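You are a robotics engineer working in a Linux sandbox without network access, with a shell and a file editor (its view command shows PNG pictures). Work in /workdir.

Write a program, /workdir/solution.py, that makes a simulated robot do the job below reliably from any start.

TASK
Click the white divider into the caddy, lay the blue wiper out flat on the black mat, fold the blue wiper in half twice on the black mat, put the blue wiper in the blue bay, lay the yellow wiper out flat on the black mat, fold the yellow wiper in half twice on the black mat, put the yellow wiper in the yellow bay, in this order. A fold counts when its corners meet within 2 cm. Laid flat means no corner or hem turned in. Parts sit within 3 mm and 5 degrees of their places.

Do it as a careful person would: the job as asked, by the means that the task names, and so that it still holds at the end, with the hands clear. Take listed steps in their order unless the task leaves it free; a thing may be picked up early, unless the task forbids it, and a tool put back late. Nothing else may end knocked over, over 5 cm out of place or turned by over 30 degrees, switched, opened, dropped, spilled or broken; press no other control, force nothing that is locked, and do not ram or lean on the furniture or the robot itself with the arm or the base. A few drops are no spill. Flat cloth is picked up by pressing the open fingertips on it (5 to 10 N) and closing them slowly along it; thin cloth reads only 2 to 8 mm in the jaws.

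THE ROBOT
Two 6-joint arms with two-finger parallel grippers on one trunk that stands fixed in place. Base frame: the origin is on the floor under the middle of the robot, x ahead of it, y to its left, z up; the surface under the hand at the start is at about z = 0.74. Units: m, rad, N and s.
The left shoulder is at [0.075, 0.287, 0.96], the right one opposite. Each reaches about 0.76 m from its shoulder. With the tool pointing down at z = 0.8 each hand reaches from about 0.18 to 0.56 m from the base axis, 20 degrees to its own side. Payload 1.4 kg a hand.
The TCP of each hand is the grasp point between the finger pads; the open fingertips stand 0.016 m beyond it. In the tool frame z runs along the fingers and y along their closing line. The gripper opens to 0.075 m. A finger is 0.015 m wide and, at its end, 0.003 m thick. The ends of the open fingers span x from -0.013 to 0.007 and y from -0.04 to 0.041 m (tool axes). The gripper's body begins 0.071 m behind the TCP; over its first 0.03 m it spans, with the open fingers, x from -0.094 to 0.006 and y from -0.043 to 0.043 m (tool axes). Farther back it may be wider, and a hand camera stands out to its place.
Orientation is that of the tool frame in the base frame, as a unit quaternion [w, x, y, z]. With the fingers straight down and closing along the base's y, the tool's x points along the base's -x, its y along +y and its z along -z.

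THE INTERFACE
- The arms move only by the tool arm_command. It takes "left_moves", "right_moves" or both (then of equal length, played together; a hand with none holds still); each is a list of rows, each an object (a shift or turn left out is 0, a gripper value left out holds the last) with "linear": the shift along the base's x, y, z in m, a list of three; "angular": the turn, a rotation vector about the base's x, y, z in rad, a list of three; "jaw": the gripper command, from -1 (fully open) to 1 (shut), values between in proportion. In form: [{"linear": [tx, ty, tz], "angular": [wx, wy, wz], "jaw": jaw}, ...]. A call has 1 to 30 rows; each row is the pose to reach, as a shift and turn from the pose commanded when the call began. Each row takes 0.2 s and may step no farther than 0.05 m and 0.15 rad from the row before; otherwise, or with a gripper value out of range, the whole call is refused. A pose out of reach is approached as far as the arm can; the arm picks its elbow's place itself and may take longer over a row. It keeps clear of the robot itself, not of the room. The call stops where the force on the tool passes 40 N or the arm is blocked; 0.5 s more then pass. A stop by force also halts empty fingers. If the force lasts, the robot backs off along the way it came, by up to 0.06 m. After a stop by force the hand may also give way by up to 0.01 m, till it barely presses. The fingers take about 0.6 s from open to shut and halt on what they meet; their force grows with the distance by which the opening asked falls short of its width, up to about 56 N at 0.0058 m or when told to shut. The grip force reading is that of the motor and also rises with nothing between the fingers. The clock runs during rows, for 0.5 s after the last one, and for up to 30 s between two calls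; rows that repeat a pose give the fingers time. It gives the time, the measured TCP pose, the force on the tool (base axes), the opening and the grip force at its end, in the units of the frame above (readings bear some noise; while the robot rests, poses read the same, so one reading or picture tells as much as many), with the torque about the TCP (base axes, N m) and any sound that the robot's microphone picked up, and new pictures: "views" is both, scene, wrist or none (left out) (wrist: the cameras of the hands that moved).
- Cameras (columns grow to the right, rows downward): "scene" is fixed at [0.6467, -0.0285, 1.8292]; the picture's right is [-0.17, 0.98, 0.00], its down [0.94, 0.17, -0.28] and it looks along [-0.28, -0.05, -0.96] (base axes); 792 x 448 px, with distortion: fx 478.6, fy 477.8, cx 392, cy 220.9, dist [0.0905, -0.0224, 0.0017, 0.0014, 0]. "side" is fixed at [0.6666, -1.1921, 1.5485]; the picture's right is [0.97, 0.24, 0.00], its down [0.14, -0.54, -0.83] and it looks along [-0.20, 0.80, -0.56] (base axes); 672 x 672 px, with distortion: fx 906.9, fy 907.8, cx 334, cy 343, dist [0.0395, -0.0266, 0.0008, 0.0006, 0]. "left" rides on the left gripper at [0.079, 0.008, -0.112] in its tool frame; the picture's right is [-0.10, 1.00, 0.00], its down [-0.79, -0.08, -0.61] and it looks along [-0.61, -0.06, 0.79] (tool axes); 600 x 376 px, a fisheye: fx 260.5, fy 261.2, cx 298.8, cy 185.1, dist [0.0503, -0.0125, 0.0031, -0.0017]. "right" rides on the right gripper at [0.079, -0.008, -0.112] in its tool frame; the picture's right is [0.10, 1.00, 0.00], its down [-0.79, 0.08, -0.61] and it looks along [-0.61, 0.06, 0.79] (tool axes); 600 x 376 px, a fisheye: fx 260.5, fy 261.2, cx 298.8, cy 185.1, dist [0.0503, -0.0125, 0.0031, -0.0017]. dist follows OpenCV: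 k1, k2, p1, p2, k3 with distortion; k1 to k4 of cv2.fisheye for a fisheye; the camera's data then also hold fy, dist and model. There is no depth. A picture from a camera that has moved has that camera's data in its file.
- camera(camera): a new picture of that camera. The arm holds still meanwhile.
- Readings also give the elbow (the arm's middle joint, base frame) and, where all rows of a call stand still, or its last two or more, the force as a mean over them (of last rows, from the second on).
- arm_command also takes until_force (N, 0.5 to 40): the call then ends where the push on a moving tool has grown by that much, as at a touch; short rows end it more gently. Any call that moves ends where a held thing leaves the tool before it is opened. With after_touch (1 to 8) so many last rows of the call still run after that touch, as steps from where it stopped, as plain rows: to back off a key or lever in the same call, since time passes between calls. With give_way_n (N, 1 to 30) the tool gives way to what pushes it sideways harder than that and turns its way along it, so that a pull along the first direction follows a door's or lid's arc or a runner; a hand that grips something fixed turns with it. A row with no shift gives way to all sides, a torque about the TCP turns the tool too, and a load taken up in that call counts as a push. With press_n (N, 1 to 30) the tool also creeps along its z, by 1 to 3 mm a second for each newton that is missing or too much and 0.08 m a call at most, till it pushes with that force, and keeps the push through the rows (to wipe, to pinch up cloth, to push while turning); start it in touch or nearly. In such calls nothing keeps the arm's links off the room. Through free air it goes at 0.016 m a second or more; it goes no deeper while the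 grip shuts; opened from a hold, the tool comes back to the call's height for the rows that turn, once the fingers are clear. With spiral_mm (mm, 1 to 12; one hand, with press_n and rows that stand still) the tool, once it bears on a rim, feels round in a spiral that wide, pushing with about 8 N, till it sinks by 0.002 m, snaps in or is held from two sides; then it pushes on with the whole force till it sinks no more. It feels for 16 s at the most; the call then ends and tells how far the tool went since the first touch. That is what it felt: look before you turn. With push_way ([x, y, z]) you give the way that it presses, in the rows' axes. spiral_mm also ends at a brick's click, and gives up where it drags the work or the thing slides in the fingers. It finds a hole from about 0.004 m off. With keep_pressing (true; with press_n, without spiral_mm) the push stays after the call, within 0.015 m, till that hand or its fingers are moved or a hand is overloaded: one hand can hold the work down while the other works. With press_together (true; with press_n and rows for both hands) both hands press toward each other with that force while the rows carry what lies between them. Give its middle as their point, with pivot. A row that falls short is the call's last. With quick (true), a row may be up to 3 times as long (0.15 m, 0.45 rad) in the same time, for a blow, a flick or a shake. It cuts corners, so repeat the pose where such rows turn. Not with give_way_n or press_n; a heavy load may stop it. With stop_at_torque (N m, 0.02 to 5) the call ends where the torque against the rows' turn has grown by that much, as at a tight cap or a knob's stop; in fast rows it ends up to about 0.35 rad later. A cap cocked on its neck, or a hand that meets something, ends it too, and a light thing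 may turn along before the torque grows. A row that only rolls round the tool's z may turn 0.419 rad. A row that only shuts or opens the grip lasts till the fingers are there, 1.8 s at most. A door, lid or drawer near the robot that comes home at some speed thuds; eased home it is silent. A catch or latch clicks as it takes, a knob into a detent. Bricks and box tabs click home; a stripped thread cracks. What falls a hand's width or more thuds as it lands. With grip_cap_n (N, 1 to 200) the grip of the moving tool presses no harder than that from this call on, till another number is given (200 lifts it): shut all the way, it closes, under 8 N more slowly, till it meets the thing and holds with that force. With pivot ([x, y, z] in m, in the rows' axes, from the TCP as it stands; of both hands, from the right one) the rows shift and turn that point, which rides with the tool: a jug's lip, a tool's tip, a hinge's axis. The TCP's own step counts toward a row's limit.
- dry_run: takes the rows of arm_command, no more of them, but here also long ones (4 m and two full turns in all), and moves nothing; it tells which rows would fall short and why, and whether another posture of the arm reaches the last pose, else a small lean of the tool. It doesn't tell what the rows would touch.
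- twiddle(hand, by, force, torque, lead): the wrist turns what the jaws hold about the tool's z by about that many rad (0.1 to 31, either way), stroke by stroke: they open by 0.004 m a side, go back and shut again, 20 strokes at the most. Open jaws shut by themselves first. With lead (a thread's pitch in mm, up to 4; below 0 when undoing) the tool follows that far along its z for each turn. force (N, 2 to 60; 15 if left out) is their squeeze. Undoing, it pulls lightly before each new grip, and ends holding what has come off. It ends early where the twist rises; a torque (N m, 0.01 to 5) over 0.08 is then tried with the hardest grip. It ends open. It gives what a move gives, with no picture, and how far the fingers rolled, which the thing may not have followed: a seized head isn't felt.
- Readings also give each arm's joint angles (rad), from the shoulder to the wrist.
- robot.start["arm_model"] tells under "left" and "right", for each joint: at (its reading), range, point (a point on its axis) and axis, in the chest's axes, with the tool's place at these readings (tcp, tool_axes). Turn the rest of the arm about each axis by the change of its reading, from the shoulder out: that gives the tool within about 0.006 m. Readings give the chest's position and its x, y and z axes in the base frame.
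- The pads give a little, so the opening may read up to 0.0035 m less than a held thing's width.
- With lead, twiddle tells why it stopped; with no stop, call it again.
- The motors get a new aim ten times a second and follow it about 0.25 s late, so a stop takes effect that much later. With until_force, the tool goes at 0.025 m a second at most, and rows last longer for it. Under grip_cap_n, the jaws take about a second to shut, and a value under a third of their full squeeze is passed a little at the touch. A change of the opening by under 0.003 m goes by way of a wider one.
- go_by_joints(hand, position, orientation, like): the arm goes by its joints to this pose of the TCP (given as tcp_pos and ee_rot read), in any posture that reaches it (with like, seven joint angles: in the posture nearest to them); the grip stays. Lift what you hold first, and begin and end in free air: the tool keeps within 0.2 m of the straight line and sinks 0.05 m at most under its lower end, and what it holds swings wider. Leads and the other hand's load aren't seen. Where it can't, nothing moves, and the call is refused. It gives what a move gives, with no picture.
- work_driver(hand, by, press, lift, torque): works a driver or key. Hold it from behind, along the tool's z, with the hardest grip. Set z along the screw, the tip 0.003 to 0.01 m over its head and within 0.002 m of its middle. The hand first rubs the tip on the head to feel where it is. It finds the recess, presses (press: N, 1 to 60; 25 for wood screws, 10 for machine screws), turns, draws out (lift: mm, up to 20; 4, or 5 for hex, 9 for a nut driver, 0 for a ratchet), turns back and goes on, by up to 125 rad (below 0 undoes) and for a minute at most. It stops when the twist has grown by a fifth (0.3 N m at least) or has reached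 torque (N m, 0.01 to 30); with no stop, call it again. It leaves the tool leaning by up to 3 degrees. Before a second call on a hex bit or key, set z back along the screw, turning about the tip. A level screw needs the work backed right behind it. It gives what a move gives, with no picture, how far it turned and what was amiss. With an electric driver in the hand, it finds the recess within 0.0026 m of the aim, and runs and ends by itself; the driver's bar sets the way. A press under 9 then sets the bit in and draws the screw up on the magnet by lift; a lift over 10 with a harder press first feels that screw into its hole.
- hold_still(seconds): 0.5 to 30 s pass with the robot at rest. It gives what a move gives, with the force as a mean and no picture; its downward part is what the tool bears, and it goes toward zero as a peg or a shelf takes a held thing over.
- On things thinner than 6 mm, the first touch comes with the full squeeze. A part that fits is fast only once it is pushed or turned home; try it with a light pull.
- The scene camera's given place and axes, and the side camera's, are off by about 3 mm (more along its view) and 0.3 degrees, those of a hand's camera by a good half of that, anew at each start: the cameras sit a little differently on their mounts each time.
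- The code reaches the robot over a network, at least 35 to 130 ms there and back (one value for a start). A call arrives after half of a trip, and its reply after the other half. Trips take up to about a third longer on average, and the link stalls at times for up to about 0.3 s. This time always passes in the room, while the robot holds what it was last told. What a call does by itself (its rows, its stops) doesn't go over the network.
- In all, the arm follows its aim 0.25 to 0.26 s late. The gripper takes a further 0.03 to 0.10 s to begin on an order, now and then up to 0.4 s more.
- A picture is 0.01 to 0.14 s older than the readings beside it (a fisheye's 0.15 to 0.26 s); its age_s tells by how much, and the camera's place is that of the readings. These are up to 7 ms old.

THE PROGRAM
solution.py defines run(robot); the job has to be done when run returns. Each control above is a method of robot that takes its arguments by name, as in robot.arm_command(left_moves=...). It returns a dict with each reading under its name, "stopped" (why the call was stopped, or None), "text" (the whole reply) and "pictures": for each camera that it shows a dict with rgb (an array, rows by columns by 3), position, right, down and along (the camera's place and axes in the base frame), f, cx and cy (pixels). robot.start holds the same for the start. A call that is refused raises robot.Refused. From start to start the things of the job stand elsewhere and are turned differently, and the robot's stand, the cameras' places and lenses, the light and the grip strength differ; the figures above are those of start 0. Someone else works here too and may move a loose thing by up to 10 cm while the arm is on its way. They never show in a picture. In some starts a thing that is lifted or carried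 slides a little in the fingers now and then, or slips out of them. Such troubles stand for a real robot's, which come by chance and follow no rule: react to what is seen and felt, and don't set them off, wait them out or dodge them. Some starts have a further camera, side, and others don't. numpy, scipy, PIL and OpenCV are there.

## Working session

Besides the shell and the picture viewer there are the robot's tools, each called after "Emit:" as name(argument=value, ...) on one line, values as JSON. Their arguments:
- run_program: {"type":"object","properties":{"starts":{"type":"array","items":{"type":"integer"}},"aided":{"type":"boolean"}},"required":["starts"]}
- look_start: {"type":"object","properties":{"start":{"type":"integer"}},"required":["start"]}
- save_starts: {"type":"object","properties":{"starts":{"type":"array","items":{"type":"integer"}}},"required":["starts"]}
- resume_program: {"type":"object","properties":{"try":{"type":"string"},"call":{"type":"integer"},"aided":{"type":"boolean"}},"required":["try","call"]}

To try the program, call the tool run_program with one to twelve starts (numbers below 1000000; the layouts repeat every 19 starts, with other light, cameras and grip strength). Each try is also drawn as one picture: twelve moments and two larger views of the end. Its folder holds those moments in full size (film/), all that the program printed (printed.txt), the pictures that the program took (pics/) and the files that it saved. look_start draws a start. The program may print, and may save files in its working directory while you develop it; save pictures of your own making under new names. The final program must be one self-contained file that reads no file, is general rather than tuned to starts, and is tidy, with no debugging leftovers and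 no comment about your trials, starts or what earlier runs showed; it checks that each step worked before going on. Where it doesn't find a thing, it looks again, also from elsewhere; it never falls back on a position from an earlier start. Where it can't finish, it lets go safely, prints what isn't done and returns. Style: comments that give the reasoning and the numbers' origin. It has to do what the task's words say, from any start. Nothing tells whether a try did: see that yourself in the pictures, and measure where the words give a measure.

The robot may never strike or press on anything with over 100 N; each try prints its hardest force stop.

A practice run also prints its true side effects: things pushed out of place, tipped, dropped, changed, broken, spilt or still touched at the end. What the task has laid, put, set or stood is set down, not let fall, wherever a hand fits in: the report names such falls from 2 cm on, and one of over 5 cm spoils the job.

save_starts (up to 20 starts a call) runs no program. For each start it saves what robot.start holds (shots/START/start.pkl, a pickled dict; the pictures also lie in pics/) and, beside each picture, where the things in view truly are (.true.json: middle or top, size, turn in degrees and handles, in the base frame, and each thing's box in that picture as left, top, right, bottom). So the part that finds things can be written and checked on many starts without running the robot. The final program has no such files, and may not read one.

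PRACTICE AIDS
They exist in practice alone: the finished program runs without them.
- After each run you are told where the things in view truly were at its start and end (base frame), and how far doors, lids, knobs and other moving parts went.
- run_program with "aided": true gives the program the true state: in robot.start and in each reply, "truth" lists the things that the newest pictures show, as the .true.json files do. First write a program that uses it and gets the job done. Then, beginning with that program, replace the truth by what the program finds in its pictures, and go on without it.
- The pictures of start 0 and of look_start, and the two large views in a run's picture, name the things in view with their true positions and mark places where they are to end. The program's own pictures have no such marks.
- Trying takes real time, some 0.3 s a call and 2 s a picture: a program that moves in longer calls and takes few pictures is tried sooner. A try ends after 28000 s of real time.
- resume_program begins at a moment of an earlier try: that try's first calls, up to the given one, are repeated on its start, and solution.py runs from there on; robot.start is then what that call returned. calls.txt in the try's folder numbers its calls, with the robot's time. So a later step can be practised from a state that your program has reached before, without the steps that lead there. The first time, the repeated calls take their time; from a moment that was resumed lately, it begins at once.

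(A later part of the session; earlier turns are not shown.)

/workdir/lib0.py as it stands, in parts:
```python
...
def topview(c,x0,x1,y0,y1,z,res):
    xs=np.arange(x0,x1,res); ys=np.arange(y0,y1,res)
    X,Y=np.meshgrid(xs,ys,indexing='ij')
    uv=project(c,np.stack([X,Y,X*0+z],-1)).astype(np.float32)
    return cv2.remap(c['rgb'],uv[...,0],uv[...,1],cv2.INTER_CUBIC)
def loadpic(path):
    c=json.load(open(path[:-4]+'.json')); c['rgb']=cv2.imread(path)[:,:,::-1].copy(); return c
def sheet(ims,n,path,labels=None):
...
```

Emit:
run_program(starts=[0], aided=true)

```text
start 0: the program ran to its end; ended at 29 s after 18 calls; force stops 0; side effects: none; picture: runs/002_start0/film.png
truly, at the start (base frame, m): white divider middle [0.473, -0.329, 0.771], turned -3.0 degrees; blue wiper middle [0.311, 0.233, 0.759], its own corners [[0.251, 0.325, 0.741], [0.273, 0.221, 0.741], [0.31, 0.146, 0.741], [0.39, 0.306, 0.743]], 31% lying open; black mat top [0.47, -0.09, 0.743], turned -90.0 degrees; blue bay top [0.356, -0.46, 0.744], turned -90.0 degrees; yellow wiper middle [0.608, 0.206, 0.757], its own corners [[0.574, 0.253, 0.741], [0.655, 0.202, 0.741], [0.692, 0.13, 0.741], [0.486, 0.208, 0.741]], 33% lying open; yellow bay top [0.544, -0.46, 0.744], turned -90.0 degrees; wiper caddy middle [0.45, -0.46, 0.758], turned -90.0 degrees
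truly, at the end (base frame, m): white divider middle [0.473, -0.329, 0.771], turned -3.0 degrees; blue wiper middle [0.311, 0.233, 0.759], its own corners [[0.251, 0.325, 0.741], [0.273, 0.221, 0.741], [0.31, 0.146, 0.741], [0.39, 0.306, 0.743]], 31% lying open; black mat top [0.47, -0.09, 0.743], turned -90.0 degrees; blue bay top [0.356, -0.46, 0.744], turned -90.0 degrees; yellow wiper middle [0.608, 0.206, 0.757], its own corners [[0.574, 0.253, 0.741], [0.655, 0.202, 0.741], [0.692, 0.13, 0.741], [0.486, 0.208, 0.741]], 33% lying open; yellow bay top [0.544, -0.46, 0.744], turned -90.0 degrees; wiper caddy middle [0.45, -0.46, 0.758], turned -90.0 degrees
0.4008, 0.1002, 0.8993] [ 0.3 -0.1  0.2] [3.3, -0.7, 0.2] 0.0001
t: 28.6
left_tcp_pos: [0.4008, 0.1002, 0.8993]
left_ee_rot: [0.001, -0.002, 1.0, 0.003]
left_force: [3.3, -0.7, 0.2]
left_ft_torque: [0.04, 0.01, 0.0]
left_finger_gap: 0.0001
left_grasp_force: 42.9
left_joint angles: [0.482, 0.667, 0.0, 1.255, 1.222, 1.576, 0.483]
left_elbow: [0.2234, 0.2152, 1.1679]
right_tcp_pos: [0.4491, -0.5005, 0.8994]
right_ee_rot: [0.001, 0.707, 0.707, -0.001]
right_force: [-0.9, 1.5, -0.9]
right_ft_torque: [-0.02, -0.03, 0.0]
right_finger_gap: 0.075
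right_grasp_force: 0.1
right_joint angles: [-0.56, 0.787, 0.0, 1.051, 1.302, 1.573, 1.011]
right_elbow: [0.2336, -0.4084, 1.1454]
left joints allow a turn about the tool's z of: [2.618, -1.571]
chest position: [0.0001, 0.0001, 0.96]
chest axes: [[1.0, 0.0, 0.0], [0.0, 1.0, 0.0], [0.0, 0.0, 1.0]]
0.7209558486938477 dict_keys(['stopped', 'text', 'taken', 'truth', 'pictures']) taken
0.12222003936767578 {'stopped': None, 'text': 'left hand would fall short: row 1 (row 1: joint 4 at its end (1 is at the shoulder); short by 0.228 m and 0.0 rad; no clear posture reaches the last pose from here)', 'left hand would fall short': 'row 1 (row 1: joint 4 at its end (1 is at the shoulder); short by 0.228 m and 0.0 rad; no clear posture reaches the last pose from here)', 'truth': [{'name': 'white divider', 'centre': [0.473, -0.329, 0.771], 'size': [0.179, 0.028, 0.062], 'yaw': -3.0, 'tilt': 0, 'foot_top_z': [0.74, 0.802]}, {'name': 'blue wiper', 'centre': [0.311, 0.233, 0.759], 'corners': [[0.251, 0.325, 0.741], [0.232, 0.234, 0.741], [0.375, 0.124, 0.742], [0.39, 0.306, 0.743]], 'top_z': 0.806, 'own_corners': [[0.251, 0.325, 0.741], [0.273, 0.221, 0.741], [0.31, 0.146, 0.741], [0.39, 0.306, 0.743]], 'lies_open': 0.31}, {'name': 'black mat', 'top': [0.47, -0.09, 0.743], 'size': [0.4, 0.43], 'yaw': -90.0}, {'name': 'blue bay', 'top': [0.356, -0.46, 0.744], 'size': [0.178, 0.18], 'yaw': -90.0}, {'name': 'yellow wiper', 'centre': [0.608, 0.206, 0.757], 'corners': [[0.64, 0.289, 0.741], [0.486, 0.208, 0.741], [0.576, 0.099, 0.744], [0.692, 0.13, 0.741]], 'top_z': 0.798, 'own_corners': [[0.574, 0.253, 0.741], [0.655, 0.202, 0.741], [0.692, 0.13, 0.741], [0.486, 0.208, 0.741]], 'lies_open': 0.33}, {'name': 'yellow bay', 'top': [0.544, -0.46, 0.744], 'size': [0.178, 0.18], 'yaw': -90.0}, {'name':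 'wiper caddy', 'centre': [0.45, -0.46, 0.758], 'size': [0.186, 0.376, 0.036], 'yaw': -90.0, 'tilt': 0, 'foot_top_z': [0.74, 0.776]}], 'pictures': {}}
```

```bash
cd /workdir; ls runs runs/002_start0 runs/002_start0/*/; cut -c1-300 runs/002_start0/printed.txt | grep -v -e chest -e elbow -e ^right_; cat runs/002_start0/calls.txt | cut -c1-250
```

```text
runs:
002_start0

runs/002_start0:
calls.txt
film
film.png
pics
printed.txt
solution.py

runs/002_start0/film/:
00_0s.png
01_2s.png
02_2s.png
03_7s.png
04_14s.png
05_14s.png
06_21s.png
07_21s.png
08_26s.png
09_29s.png
10_29s.png
11_29s.png

runs/002_start0/pics/:
000_left.json
000_left.png
000_right.json
000_right.png
000_scene.json
000_scene.png
000_side.json
000_side.png
001_left.json
001_left.png
001_right.json
001_right.png
001_scene.json
001_scene.png
002_left.json
002_left.png
002_right.json
002_right.png
003_left.json
003_left.png
006_left.json
006_left.png
008_right.json
008_right.png
010_right.json
010_right.png
011_right.json
011_right.png
013_right.json
013_right.png
015_right.json
015_right.png
016_right.json
016_right.png
021_scene.json
021_scene.png
/workdir/runs/002_start0 True
[{'name': 'white divider', 'centre': [0.473, -0.329, 0.771], 'size': [0.179, 0.028, 0.062], 'yaw': -3.0, 'tilt': 0, 'foot_top_z': [0.74, 0.802]}, {'name': 'blue wiper', 'centre': [0.311, 0.233, 0.759], 'corners': [[0.251, 0.325, 0.741], [0.232, 0.234, 0.741], [0.375, 0.124, 0.742], [0.39, 0.306, 0.7
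--- real 2.2 rows 8 t 2.20 None
right [0.473, -0.329, 0.88] [0.4711, -0.3281, 0.8777] [ 0.2 -0.   0.1] [-5.0, 0.0, 0.9] 0.0751
left [0.35, 0.03, 0.88] [0.3492, 0.0294, 0.8806] [0.2 0.2 0.1] [0.4, 0.0, 0.7] 0.075
t: 2.2
left_tcp_pos: [0.3492, 0.0294, 0.8806]
left_ee_rot: [-0.002, -0.001, 1.0, 0.002]
left_force: [0.4, 0.0, 0.7]
left_ft_torque: [0.01, 0.03, 0.06]
left_finger_gap: 0.075
left_grasp_force: 0.1
left_joint angles: [0.681, 0.663, 0.0, 1.337, 1.147, 1.571, 0.684]
left joints allow a turn about the tool's z of: [2.793, -1.396]
right joints allow a turn about the tool's z of: [2.094, -2.094]
--- real 1.4 rows 3 t 3.60 None
right [0.473, -0.329, 0.83] [0.4747, -0.3296, 0.833] [-0.1 -0.2  0.1] [0.1, 0.6, 1.0] 0.0382
left [0.35, 0.03, 0.79] [0.3514, 0.0302, 0.7901] [-0.2 -0.5  0.5] [-1.6, 0.4, 1.1] 0.0384
--- real 1.2 rows 2 t 5.80 stopped in row 2 (left hand): the force on the tool changed by as much as was asked; the commanded pose now lies on the row's line, as far along as the tool got
left [0.35, 0.03, 0.74] [0.35, 0.0301, 0.7604] [-0.3 -0.1 -0.2] [0.1, -0.4, 0.6] 0.0384
t: 5.8
left_tcp_pos: [0.35, 0.0301, 0.7604]
left_ee_rot: [0.001, 0.002, 1.0, -0.003]
left_force: [0.1, -0.4, 0.6]
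left_ft_torque: [0.02, 0.02, -0.01]
left_finger_gap: 0.0384
left_grasp_force: 0.1
left_joint angles: [0.679, 0.836, 0.0, 1.545, 0.756, 1.569, 0.675]
left joints allow a turn about the tool's z of: [2.793, -1.396]
stopped in row 2 (left hand): the force on the tool changed by as much as was asked; the commanded pose now lies on the row's line, as far along as the tool got
t: 7.4
left_tcp_pos: [0.3495, 0.0301, 0.7597]
left_ee_rot: [0.001, 0.002, 1.0, -0.003]
left_force: [0.1, 0.0, 7.6]
left_mean force: [0.26, -0.1, 7.58]
left_ft_torque: [0.11, -0.09, -0.04]
left_finger_gap: 0.0384
left_grasp_force: 0.0
left_joint angles: [0.681, 0.838, 0.0, 1.546, 0.754, 1.567, 0.677]
left joints allow a turn about the tool's z of: [2.793, -1.396]
t: 9.3
left_tcp_pos: [0.3493, 0.0303, 0.7596]
left_ee_rot: [-0.002, 0.003, 1.0, -0.003]
left_force: [-1.9, 1.7, 9.1]
left_mean force: [0.66, 0.4, 8.13]
left_ft_torque: [-0.03, -0.07, 0.03]
left_finger_gap: 0.0001
left_grasp_force: 43.8
left_joint angles: [0.679, 0.84, 0.0, 1.543, 0.757, 1.564, 0.672]
left joints allow a turn about the tool's z of: [2.793, -1.396]
--- real 0.5 rows 4 t 10.70 None
right [0.473, -0.329, 0.88] [0.4725, -0.3287, 0.8782] [-0.1 -0.1  0.1] [-0.6, 0.3, -0.9] 0.0382
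left [0.35, 0.03, 0.88] [0.3503, 0.0295, 0.8748] [ 0.2  0.  -0.1] [0.6, -0.5, -1.6] 0.0001
--- real 2.0 rows 13 t 14.10 None
right [0.45, -0.46, 0.86] [0.449, -0.4609, 0.8608] [-0.2  0.3 -0.4] [4.6, -0.3, -0.6] 0.075
--- real 1.0 rows 2 t 15.20 None
right [0.45, -0.43000000000000005, 0.81] [0.4518, -0.4309, 0.8112] [-0.2 -0.5  0.4] [0.6, -0.4, 1.5] 0.075
--- real 0.8 rows 1 t 16.00 None
right [0.45, -0.42000000000000004, 0.78] [0.4489, -0.4195, 0.78] [ 0.2 -0.   0. ] [0.4, 0.3, 1.4] 0.075
--- real 0.4 rows 3 t 17.30 None
right [0.45, -0.46, 0.86] [0.4487, -0.4595, 0.8593] [ 0.2  0.3 -0.2] [2.3, -0.4, -1.0] 0.075
--- real 1.7 rows 13 t 20.50 None
right [0.45, -0.46, 0.86] [0.4523, -0.4599, 0.8605] [0.  0.1 0.2] [3.7, -1.7, 0.7] 0.075
--- real 2.2 rows 13 t 23.80 None
right [0.45, -0.46, 0.86] [0.4492, -0.4594, 0.8586] [ 0.3  0.5 -0.2] [5.5, -2.3, -0.6] 0.075
--- real 1.1 rows 2 t 24.80 None
right [0.45, -0.5, 0.79] [0.4507, -0.5012, 0.791] [-0.2 -0.6 -0.3] [-3.7, 2.6, -0.1] 0.075
--- real 0.7 rows 3 t 26.10 None
right [0.45, -0.5, 0.9] [0.4488, -0.5004, 0.8989] [-0.2 -0.  -0. ] [-4.6, 2.2, 0.1] 0.075
--- real 0.8 rows 9 t 27.30 None
left [0.7, 0.0, 0.9] [0.4415, 0.022, 0.882] [ 0.1 -0.2  0.2] [-3.2, 2.1, 0.0] 0.0001
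t: 27.3
left_tcp_pos: [0.4415, 0.022, 0.882]
left_ee_rot: [0.002, -0.002, 1.0, 0.001]
left_force: [-3.2, 2.1, 0.0]
left_ft_torque: [0.02, -0.04, 0.03]
left_finger_gap: 0.0001
left_grasp_force: 42.7
left_joint angles: [0.579, 1.15, 0.0, 0.442, 1.546, 1.574, 0.583]
left hand out of reach, approached as far as the arm can: row 3 (row 3: joint 4 at its end (1 is at the shoulder); short by 0.025 m and 0.0 rad)
left joints allow a turn about the tool's z of: [0.0, -1.396]
--- real 0.4 rows 3 t 28.60 None
left [0.4, 0.1, 0.9] [0.4008, 0.1002, 0.8993] [ 0.3 -0.1  0.2] [3.3, -0.7, 0.2] 0.0001
t: 28.6
left_tcp_pos: [0.4008, 0.1002, 0.8993]
left_ee_rot: [0.001, -0.002, 1.0, 0.003]
left_force: [3.3, -0.7, 0.2]
left_ft_torque: [0.04, 0.01, 0.0]
left_finger_gap: 0.0001
left_grasp_force: 42.9
left_joint angles: [0.482, 0.667, 0.0, 1.255, 1.222, 1.576, 0.483]
left joints allow a turn about the tool's z of: [2.618, -1.571]
0.7209558486938477 dict_keys(['stopped', 'text', 'taken', 'truth', 'pictures']) taken
0.12222003936767578 {'stopped': None, 'text': 'left hand would fall short: row 1 (row 1: joint 4 at its end (1 is at the shoulder); short by 0.228 m and 0.0 rad; no clear posture reaches the last pose from here)', 'left hand would fall short': 'row 1 (row 1: joint 4 at its end (1 is at the shoulder)
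1 2.2 s arm_command
2 3.6 s arm_command
3 5.8 s arm_command
4 7.4 s arm_command
5 9.3 s arm_command
6 10.7 s arm_command
7 14.1 s arm_command
8 15.2 s arm_command
9 16.0 s arm_command
10 17.3 s arm_command
11 20.5 s arm_command
12 23.8 s arm_command
13 24.8 s arm_command
14 26.1 s arm_command
15 27.3 s arm_command
16 28.6 s arm_command
17 28.7 s camera
18 28.9 s dry_run
```

View /workdir/runs/002_start0/film.png

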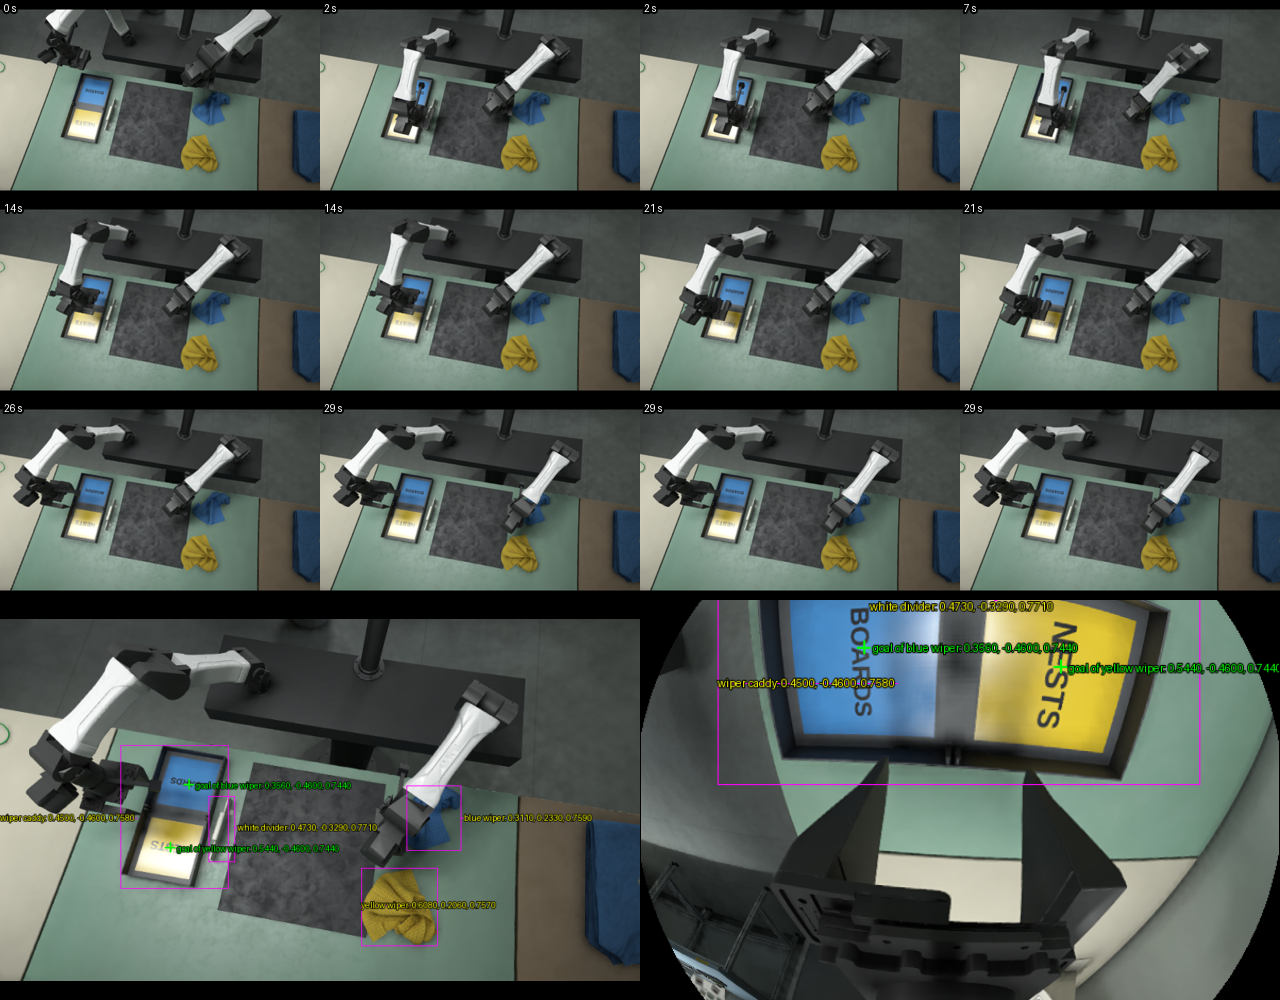

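```bash
cd /workdir; python3 -c "
from lib0 import *
import glob
n=['001_right','002_right','008_right','010_right','011_right','013_right','015_right','016_right','002_left','003_left','006_left','001_left']
sheet([loadpic(f'runs/002_start0/pics/{x}.png')['rgb'] for x in n],3,'tmp/a.png',n)
"
```

```text
(no output)
```

View /workdir/tmp/a.png

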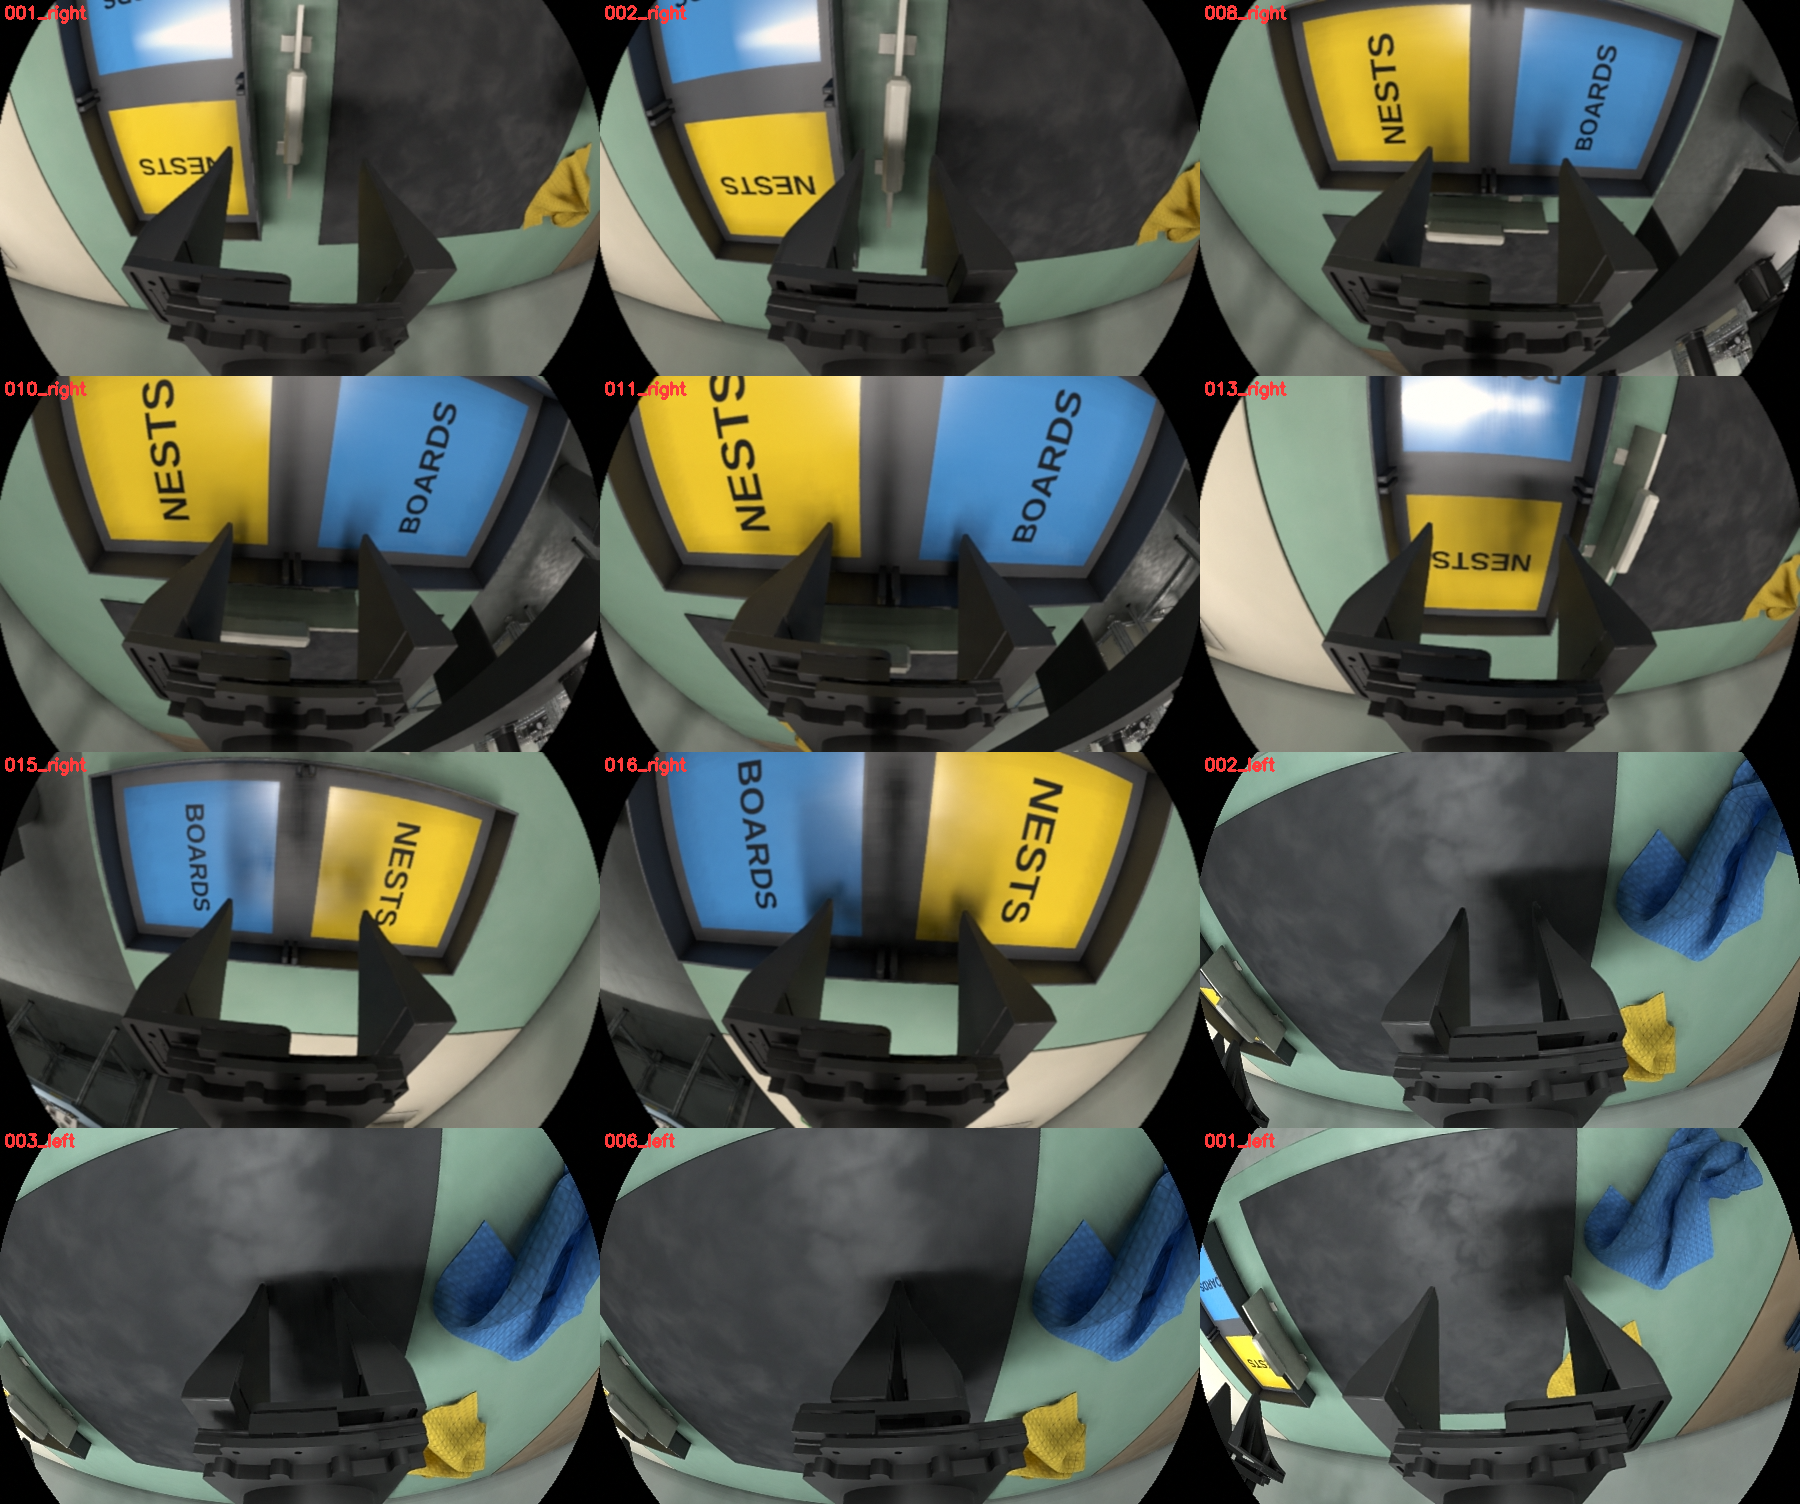

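```bash
cd /workdir; cat > ex.py <<'EOF'
"""Experiment helpers (development only)."""
import time, numpy as np, cv2, pickle
from scipy.spatial.transform import Rotation as Rot
A=np.array
DOWN=Rot.from_matrix(np.diag([-1.,1,-1]))
TIP=A([-0.003,0,0.016])
BASE={'left':A([0.06,0.3]),'right':A([0.06,-0.3])}
def R_of(q): return Rot.from_quat([q[1],q[2],q[3],q[0]])
def ori(yaw,tilt=0,roll=0): return Rot.from_euler('ZYX',[yaw,-tilt,roll],degrees=True)*DOWN
def unit(v): v=A(v,float); return v/np.linalg.norm(v)
def ang(v): return np.degrees(np.arctan2(v[1],v[0]))
def wrap(a,p=360): return (a+p/2)%p-p/2
def margin(h,tip,R):
    M=R.as_matrix(); W=A(tip)+M@(A([-0.0442,0,-0.1665])-TIP)
    d=W[:2]-BASE[h]; r=np.hypot(*d); e=A([d[0]/r,d[1]/r,0]); n=A([-e[1],e[0],0])
    z=M[:,2]; pitch=np.arctan2(z@e,z[2])%(2*np.pi); j5=np.arcsin(z@n)
    u=r-0.02-0.074*np.sin(pitch); v=W[2]-0.96-0.074*np.cos(pitch)
    L=np.hypot(u,v); c=(L*L-0.264**2-0.2522**2)/(2*0.264*0.2522)
    if c>=1: return -0.3-(c-1)
    b=np.arccos(max(c,-1)); j1=np.arctan2(u,v)-np.arctan2(0.2522*np.sin(b),0.264+0.2522*c)
    j3=b+0.24; j4=pitch-j1-j3
    ax=-np.cos(pitch)*e+np.sin(pitch)*A([0,0,1.])
    j6=np.arccos(np.clip(-M[:,0]@ax,-1,1))
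    return min(b-0.3,2.059-j1,j1+1.535,3.054-j3,1.535-abs(j4),1.535-abs(j5),2.059-j6)
def tilt_for(h,tip,yaw,lo=0,hi=40,m=0.1):
    for t in range(lo,hi+1,2):
        if margin(h,tip,ori(yaw,t))>m: return t
    return None
class Bot:
    def __init__(s,robot):
        s.robot=robot; s.r=robot.start; s.cmd={}; s.T={}; s.sync(); s.truth(s.r); s.verbose=True
    def truth(s,r):
        for x in r.get('truth',[]): s.T[x['name']]=x
    def pose(s,h): return A(s.r[h+'_tcp_pos']),R_of(s.r[h+'_ee_rot'])
    def tip(s,h): p,R=s.pose(h); return p+R.apply(TIP)
    def aim(s,h): p,R=s.cmd[h]; return p+R.apply(TIP),R
    def sync(s,hands=('left','right')):
        for h in hands: s.cmd[h]=s.pose(h)
    def raw(s,label='',**kw):
        t=time.time(); t0=s.r['t']; s.r=r=s.robot.arm_command(**kw); s.truth(r)
        if s.verbose:
            print('%-8s t %.1f (+%.1f, real %.1f)'%(label,r['t'],r['t']-t0,time.time()-t),*['| %s %s F%s gap %.4f g%.0f'%(h[0],s.tip(h).round(4),r[h+'_force'],r[h+'_finger_gap'],r[h+'_grasp_force']) for h in BASE if h+'_moves' in kw])
            for l in r['text'].split('\n'):
                if not l.startswith(('t:','left_','right_','chest','left joints','right joints')): print('      >>',l)
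        return r
    def path(s,label='',step=0.03,turn=0.12,hold=0,**kw):
        """left/right: lists of (tip, R, jaw)"""
        P={h:kw.pop(h) for h in BASE if h in kw}
        P={h:(p if isinstance(p,list) else [p]) for h,p in P.items()}
        rows={h:[] for h in P}; cur={h:s.aim(h) for h in P}
        for i in range(len(next(iter(P.values())))):
            n=1; seg={}
            for h in P:
                w=list(P[h][i])+[None,None]; p=cur[h][0] if w[0] is None else A(w[0],float); R=cur[h][1] if w[1] is None else w[1]
                rv=(R*cur[h][1].inv()).as_rotvec(); seg[h]=(p,R,rv,w[2])
                n=max(n,int(np.ceil(np.linalg.norm(p-cur[h][0])/step-1e-6)),int(np.ceil(np.linalg.norm(rv)/turn-1e-6)))
            for h,(p,R,rv,j) in seg.items():
                for k in range(1,n+1):
                    Rk=Rot.from_rotvec(rv*k/n)*cur[h][1]; rows[h].append((cur[h][0]+(p-cur[h][0])*k/n-Rk.apply(TIP),Rk,j))
                cur[h]=(p,R)
        for h in P: rows[h]+=[rows[h][-1]]*hold
        N=len(next(iter(rows.values()))); views=kw.pop('views',None)
        for a in range(0,N,30):
            k2=dict(kw)
            for h in P:
                p0,R0=s.cmd[h]
                k2[h+'_moves']=[dict(linear=(p-p0).tolist(),angular=(R*R0.inv()).as_rotvec().tolist(),**({} if j is None else {'jaw':float(j)})) for p,R,j in rows[h][a:a+30]]
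                s.cmd[h]=rows[h][a:a+30][-1][:2]
            if views and a+30>=N: k2['views']=views
            r=s.raw(label,**k2)
            if r['stopped'] or 'out of reach' in r['text'] or 'press_n' in kw:
                s.sync(P)
                if r['stopped']: break
        return r
    def cam(s,c='scene'):
        r=s.robot.camera(camera=c); s.truth(r); return r['pictures'][c]
    def corners(s,n): return A(s.T[n+' wiper']['own_corners'])
    def show(s,n): print('   ',n,s.T[n+' wiper']['own_corners'],s.T[n+' wiper']['lies_open'],s.T[n+' wiper']['top_z'])
def jaw(gap): return 1-2*gap/0.075
def up(p,dz): return A(p)+[0,0,dz]
EOF
cat > solution.py <<'EOF'
import sys; sys.path.insert(0,'/workdir')
from ex import *
def pinch(b,G,gap=0.03,z=0.741):
    b.path('above',**{h:(A([p[0],p[1],0.84]),R,jaw(gap)) for h,(p,R) in G.items()})
    b.sync(G)
    b.path('near',**{h:(A([p[0],p[1],z+.02]),R) for h,(p,R) in G.items()},views='wrist')
    for h,(p,R) in G.items():
        b.path('touch',**{h:(A([p[0],p[1],z-.02]),R)},until_force=5)
        b.path('press',**{h:(None,)},hold=3,press_n=7,views='wrist')
        b.path('close',**{h:[(None,None,j) for j in np.linspace(jaw(gap),1,8)]},hold=1,press_n=7,views='wrist')
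def run(robot):
    b=Bot(robot); C=b.corners('blue'); c=A(b.T['blue wiper']['centre'])
    p=C[2]+A([0.018,0.002,0])
    yaw=-80;t=tilt_for('left',p,yaw); print(t)
    R=ori(yaw,t)
    pinch(b,{'left':(p,R)}); b.show('blue')
    b.path('lift',left=(up(p,.03),),views='both'); b.show('blue'); b.cam('side')
    b.path('drag',left=([0.36,-0.1,0.77],ori(-80,15)),views='both',step=0.02); b.show('blue'); b.cam('side')
    b.path('down',left=([0.36,-0.11,0.75],)); 
    b.path('open',left=(None,None,0),hold=3,views='wrist');b.show('blue')
    b.path('up',left=[([0.36,-0.11,0.83],),([0.25,0.3,0.9],ori(0,10))],views='both');b.show('blue'); b.cam('side')
EOF
```

```text
(no output)
```

Emit:
run_program(starts=[0,2], aided=true)

```text
start 0: the program ran to its end; ended at 23 s after 13 calls; force stops 0; side effects: none; picture: runs/003_start0/film.png
truly, at the start (base frame, m): white divider middle [0.473, -0.329, 0.771], turned -3.0 degrees; blue wiper middle [0.311, 0.233, 0.759], its own corners [[0.251, 0.325, 0.741], [0.273, 0.221, 0.741], [0.31, 0.146, 0.741], [0.39, 0.306, 0.743]], 31% lying open; black mat top [0.47, -0.09, 0.743], turned -90.0 degrees; blue bay top [0.356, -0.46, 0.744], turned -90.0 degrees; yellow wiper middle [0.608, 0.206, 0.757], its own corners [[0.574, 0.253, 0.741], [0.655, 0.202, 0.741], [0.692, 0.13, 0.741], [0.486, 0.208, 0.741]], 33% lying open; yellow bay top [0.544, -0.46, 0.744], turned -90.0 degrees; wiper caddy middle [0.45, -0.46, 0.758], turned -90.0 degrees
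truly, at the end (base frame, m): white divider middle [0.473, -0.329, 0.771], turned -3.0 degrees; blue wiper middle [0.31, 0.233, 0.758], its own corners [[0.251, 0.324, 0.741], [0.273, 0.221, 0.741], [0.307, 0.143, 0.741], [0.391, 0.306, 0.743]], 32% lying open; black mat top [0.47, -0.09, 0.743], turned -90.0 degrees; blue bay top [0.356, -0.46, 0.744], turned -90.0 degrees; yellow wiper middle [0.608, 0.206, 0.757], its own corners [[0.574, 0.253, 0.741], [0.655, 0.202, 0.741], [0.692, 0.13, 0.741], [0.486, 0.208, 0.741]], 33% lying open; yellow bay top [0.544, -0.46, 0.744], turned -90.0 degrees; wiper caddy middle [0.45, -0.46, 0.758], turned -90.0 degrees
0
above    t 3.0 (+3.0, real 0.9) | l [0.3284 0.1478 0.8407] F[2.3, -1.4, -0.4] gap 0.0298 g0
near     t 4.4 (+1.4, real 1.7) | l [0.3289 0.146  0.7622] F[0.2, -0.1, 0.3] gap 0.0298 g0
touch    t 6.2 (+1.8, real 1.8) | l [0.3279 0.1479 0.7432] F[0.0, -0.4, 2.2] gap 0.0298 g0
      >> stopped in row 2 (left hand): the force on the tool changed by as much as was asked; the commanded pose now lies on the row's line, as far along as the tool got
press    t 7.7 (+1.5, real 2.7) | l [0.328  0.1481 0.7423] F[-1.1, -1.7, 8.9] gap 0.0297 g0
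close    t 11.0 (+3.3, real 5.0) | l [0.3346 0.1506 0.7422] F[-0.8, 0.6, 9.7] gap 0.0004 g43
    blue [[0.251, 0.324, 0.741], [0.273, 0.221, 0.741], [0.309, 0.145, 0.741], [0.391, 0.306, 0.743]] 0.32 0.806
lift     t 11.8 (+0.8, real 2.3) | l [0.3223 0.1459 0.7658] F[0.8, -0.5, -2.2] gap 0.0004 g43
    blue [[0.251, 0.324, 0.741], [0.273, 0.221, 0.741], [0.307, 0.143, 0.741], [0.391, 0.306, 0.743]] 0.32 0.806
drag     t 15.2 (+3.4, real 2.2) | l [ 0.3536 -0.1014  0.7653] F[-4.1, 4.2, 0.8] gap 0.0004 g43
    blue [[0.251, 0.324, 0.741], [0.273, 0.221, 0.741], [0.307, 0.143, 0.741], [0.391, 0.306, 0.743]] 0.32 0.806
down     t 16.3 (+1.1, real 0.4) | l [ 0.3526 -0.1091  0.7493] F[-2.7, 6.6, 7.3] gap 0.0004 g43
open     t 18.6 (+2.3, real 1.3) | l [ 0.3397 -0.1093  0.7517] F[-4.1, -1.6, 5.1] gap 0.0378 g0
    blue [[0.251, 0.324, 0.741], [0.273, 0.221, 0.741], [0.307, 0.143, 0.741], [0.391, 0.306, 0.743]] 0.32 0.806
up       t 22.8 (+4.2, real 2.5) | l [0.2444 0.297  0.8977] F[2.0, -0.6, 0.4] gap 0.0378 g0
    blue [[0.251, 0.324, 0.741], [0.273, 0.221, 0.741], [0.307, 0.143, 0.741], [0.391, 0.306, 0.743]] 0.32 0.806

start 2: the program ran to its end; ended at 20 s after 13 calls; force stops 0; side effects: none; picture: runs/003_start2/film.png
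truly, at the start (base frame, m): white divider middle [0.424, -0.333, 0.771], turned 2.0 degrees; blue wiper middle [0.321, 0.248, 0.762], its own corners [[0.276, 0.338, 0.741], [0.282, 0.236, 0.741], [0.331, 0.142, 0.741], [0.39, 0.315, 0.743]], 30% lying open; black mat top [0.47, -0.09, 0.743], turned -90.0 degrees; blue bay top [0.356, -0.46, 0.744], turned -90.0 degrees; yellow wiper middle [0.576, 0.195, 0.758], its own corners [[0.566, 0.26, 0.741], [0.625, 0.181, 0.741], [0.621, 0.081, 0.744], [0.458, 0.233, 0.741]], 33% lying open; yellow bay top [0.544, -0.46, 0.744], turned -90.0 degrees; wiper caddy middle [0.45, -0.46, 0.758], turned -90.0 degrees
truly, at the end (base frame, m): white divider middle [0.424, -0.333, 0.771], turned 2.0 degrees; blue wiper middle [0.321, 0.248, 0.762], its own corners [[0.276, 0.338, 0.741], [0.282, 0.236, 0.741], [0.335, 0.141, 0.741], [0.39, 0.315, 0.743]], 30% lying open; black mat top [0.47, -0.09, 0.743], turned -90.0 degrees; blue bay top [0.356, -0.46, 0.744], turned -90.0 degrees; yellow wiper middle [0.576, 0.195, 0.758], its own corners [[0.566, 0.26, 0.741], [0.625, 0.181, 0.741], [0.621, 0.081, 0.744], [0.458, 0.233, 0.741]], 33% lying open; yellow bay top [0.544, -0.46, 0.744], turned -90.0 degrees; wiper caddy middle [0.45, -0.46, 0.758], turned -90.0 degrees
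0
above    t 3.0 (+3.0, real 1.0) | l [0.3482 0.1429 0.8401] F[2.2, -1.4, -1.1] gap 0.0302 g0
near     t 4.2 (+1.2, real 1.5) | l [0.3489 0.1451 0.7614] F[0.1, -0.4, 0.5] gap 0.0302 g0
touch    t 6.0 (+1.8, real 1.2) | l [0.349  0.1446 0.7437] F[0.4, 0.2, 1.0] gap 0.0302 g0
      >> stopped in row 2 (left hand): the force on the tool changed by as much as was asked; the commanded pose now lies on the row's line, as far along as the tool got
press    t 7.4 (+1.4, real 2.6) | l [0.3489 0.1443 0.7429] F[-1.0, 0.9, 8.4] gap 0.0303 g0
close    t 11.2 (+3.8, real 5.2) | l [0.3508 0.1452 0.743 ] F[-1.0, 0.7, 8.4] gap 0.0000 g42
    blue [[0.276, 0.338, 0.741], [0.282, 0.236, 0.741], [0.347, 0.15, 0.74], [0.39, 0.315, 0.743]] 0.3 0.806
lift     t 12.1 (+0.9, real 2.3) | l [0.3484 0.1443 0.7671] F[-0.1, 0.7, -1.4] gap 0.0000 g42
    blue [[0.276, 0.338, 0.741], [0.282, 0.236, 0.741], [0.335, 0.141, 0.741], [0.39, 0.315, 0.743]] 0.3 0.806
drag     t 15.4 (+3.3, real 2.2) | l [ 0.3583 -0.1014  0.7668] F[-3.4, 3.8, -0.4] gap 0.0000 g42
    blue [[0.276, 0.338, 0.741], [0.282, 0.236, 0.741], [0.335, 0.141, 0.741], [0.39, 0.315, 0.743]] 0.3 0.806
down     t 16.6 (+1.2, real 0.4) | l [ 0.3579 -0.1102  0.7478] F[3.4, -2.3, 2.5] gap 0.0000 g42
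open     t 18.2 (+1.6, real 1.1) | l [ 0.344  -0.1101  0.7486] F[-5.5, 1.1, 5.3] gap 0.0375 g0
    blue [[0.276, 0.338, 0.741], [0.282, 0.236, 0.741], [0.335, 0.141, 0.741], [0.39, 0.315, 0.743]] 0.3 0.806
up       t 19.4 (+1.2, real 1.5) | l [ 0.3568 -0.1125  0.7985] F[3.7, -3.8, -0.8] gap 0.0376 g0
      >> left hand out of reach, approached as far as the arm can: row 3 (row 3: the arm would meet the other arm; short by 0.028 m and 0.0 rad)
    blue [[0.276, 0.338, 0.741], [0.282, 0.236, 0.741], [0.335, 0.141, 0.741], [0.39, 0.315, 0.743]] 0.3 0.806
```

```bash
cd /workdir; cat > show.py <<'EOF'
import sys,glob,os
from lib0 import *
# usage: show.py ncols scale pattern...
n=int(sys.argv[1]); mode=sys.argv[2]
fs=[f for p in sys.argv[3:] for f in sorted(glob.glob(p)) if f.endswith('.png')]
ims=[]
for f in fs:
    im=cv2.imread(f)[:,:,::-1]
    if mode=='tip' and im.shape[:2]==(376,600): im=cv2.resize(im[70:250,200:400],None,fx=2,fy=2,interpolation=cv2.INTER_CUBIC)
    elif mode in('tip','top') and 'scene' in f: im=topview(loadpic(f),0.17,0.79,-0.6,0.45,0.743,0.00175 if mode=='top' else 0.0026)
    elif mode=='mat': im=topview(loadpic(f),0.18,0.76,-0.38,0.3,0.743,0.0015)
    else:
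        w=int(mode) if mode.isdigit() else (400 if mode=='tip' else 600); k=min(w/im.shape[1],w*(0.63 if not mode.isdigit() else 0.8)/im.shape[0]); im=cv2.resize(im,None,fx=k,fy=k,interpolation=cv2.INTER_AREA if k<1 else cv2.INTER_CUBIC)
    ims.append(im)
sheet(ims,n,'/workdir/tmp/a.png',[(f.split('/')[-3].split('start')[-1] if len(f.split('/'))>3 else f.split('/')[-2].split('start')[-1])+' '+os.path.basename(f)[:-4] for f in fs]); print(len(fs))
EOF
python3 show.py 4 tip 'runs/003*/pics/00[1-6]_left.png'
```

```text
6
```

View /workdir/tmp/a.png

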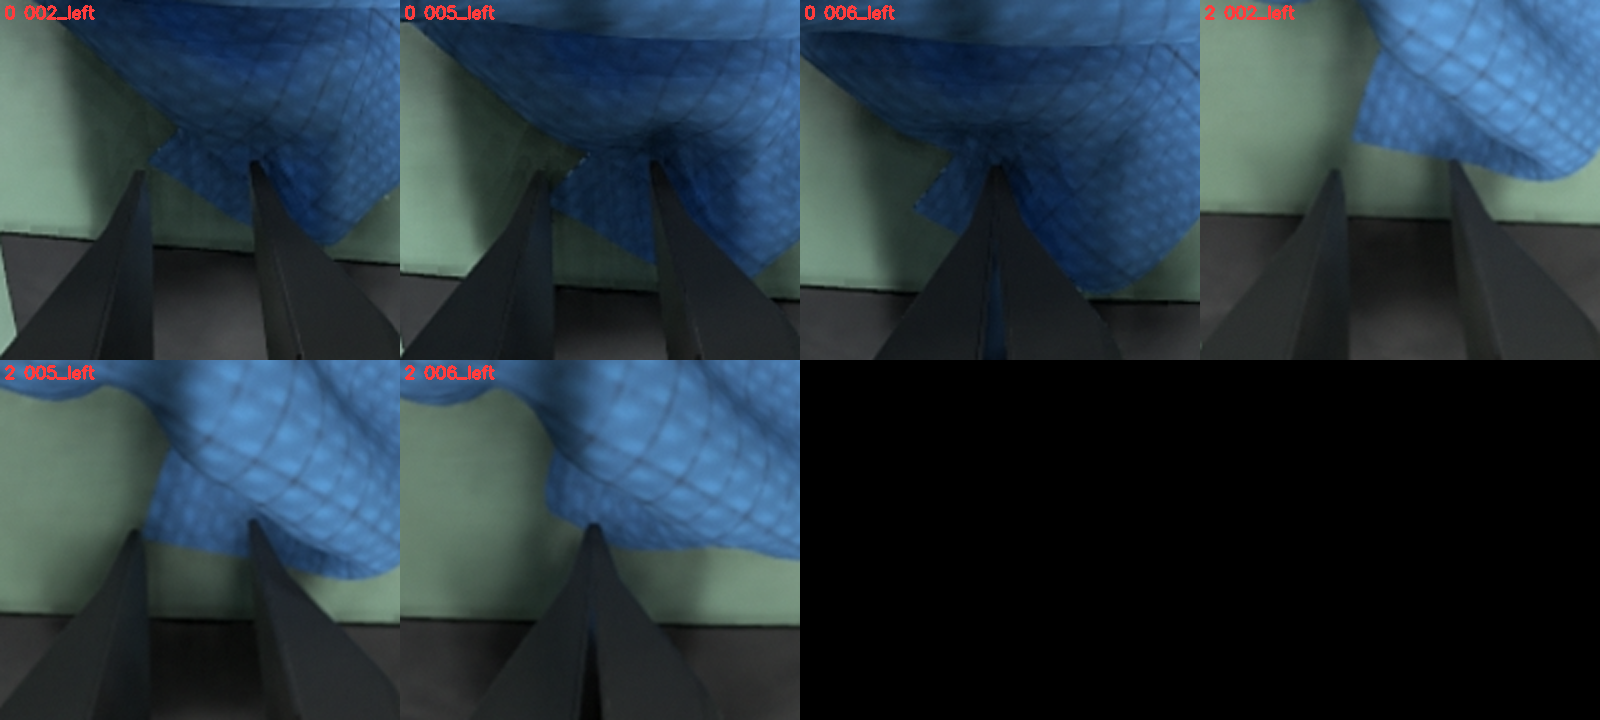

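```bash
cd /workdir; cat > solution.py <<'EOF'
import sys; sys.path.insert(0,'/workdir')
from ex import *
def run(robot):
    b=Bot(robot); b.verbose=False; m=A(b.T['black mat']['top']); rng=np.random.default_rng(1); out=[]
    park={'left':([0.2,0.55,0.93],ori(50,0),-1),'right':([0.2,-0.58,0.93],ori(-50,0),-1)}
    b.path(**park,step=0.045); out.append(('scene',b.cam(),b.r))
    for h in BASE:
        b.path(**{h:([0.35,BASE[h][1]*0.8,0.93],ori(0,0))},step=0.04)
        n=0
        while n<26:
            p=m+A([rng.uniform(-.18,.15),rng.uniform(-.17,.17),rng.choice([0.08,0.1,0.15,0.2,0.28])]); az=ang(p[:2]-BASE[h])
            R=ori(az+rng.uniform(-85,85),rng.choice([0,0,10,20,30,40]))
            if margin(h,p,R)<0.1: continue
            r=b.path(**{h:(p,R,rng.choice([-1,-0.3,0.3,1]))},step=0.04,hold=2,views='wrist'); n+=1
            out.append((h,r['pictures'][h],r))
        b.path(**{h:[(up(b.tip(h),.04),),([0.35,BASE[h][1]*0.8,0.93],ori(0,0)),park[h]]},step=0.04)
    pickle.dump((robot.start,out),open('cal.pkl','wb'))
EOF
```

```text
(no output)
```

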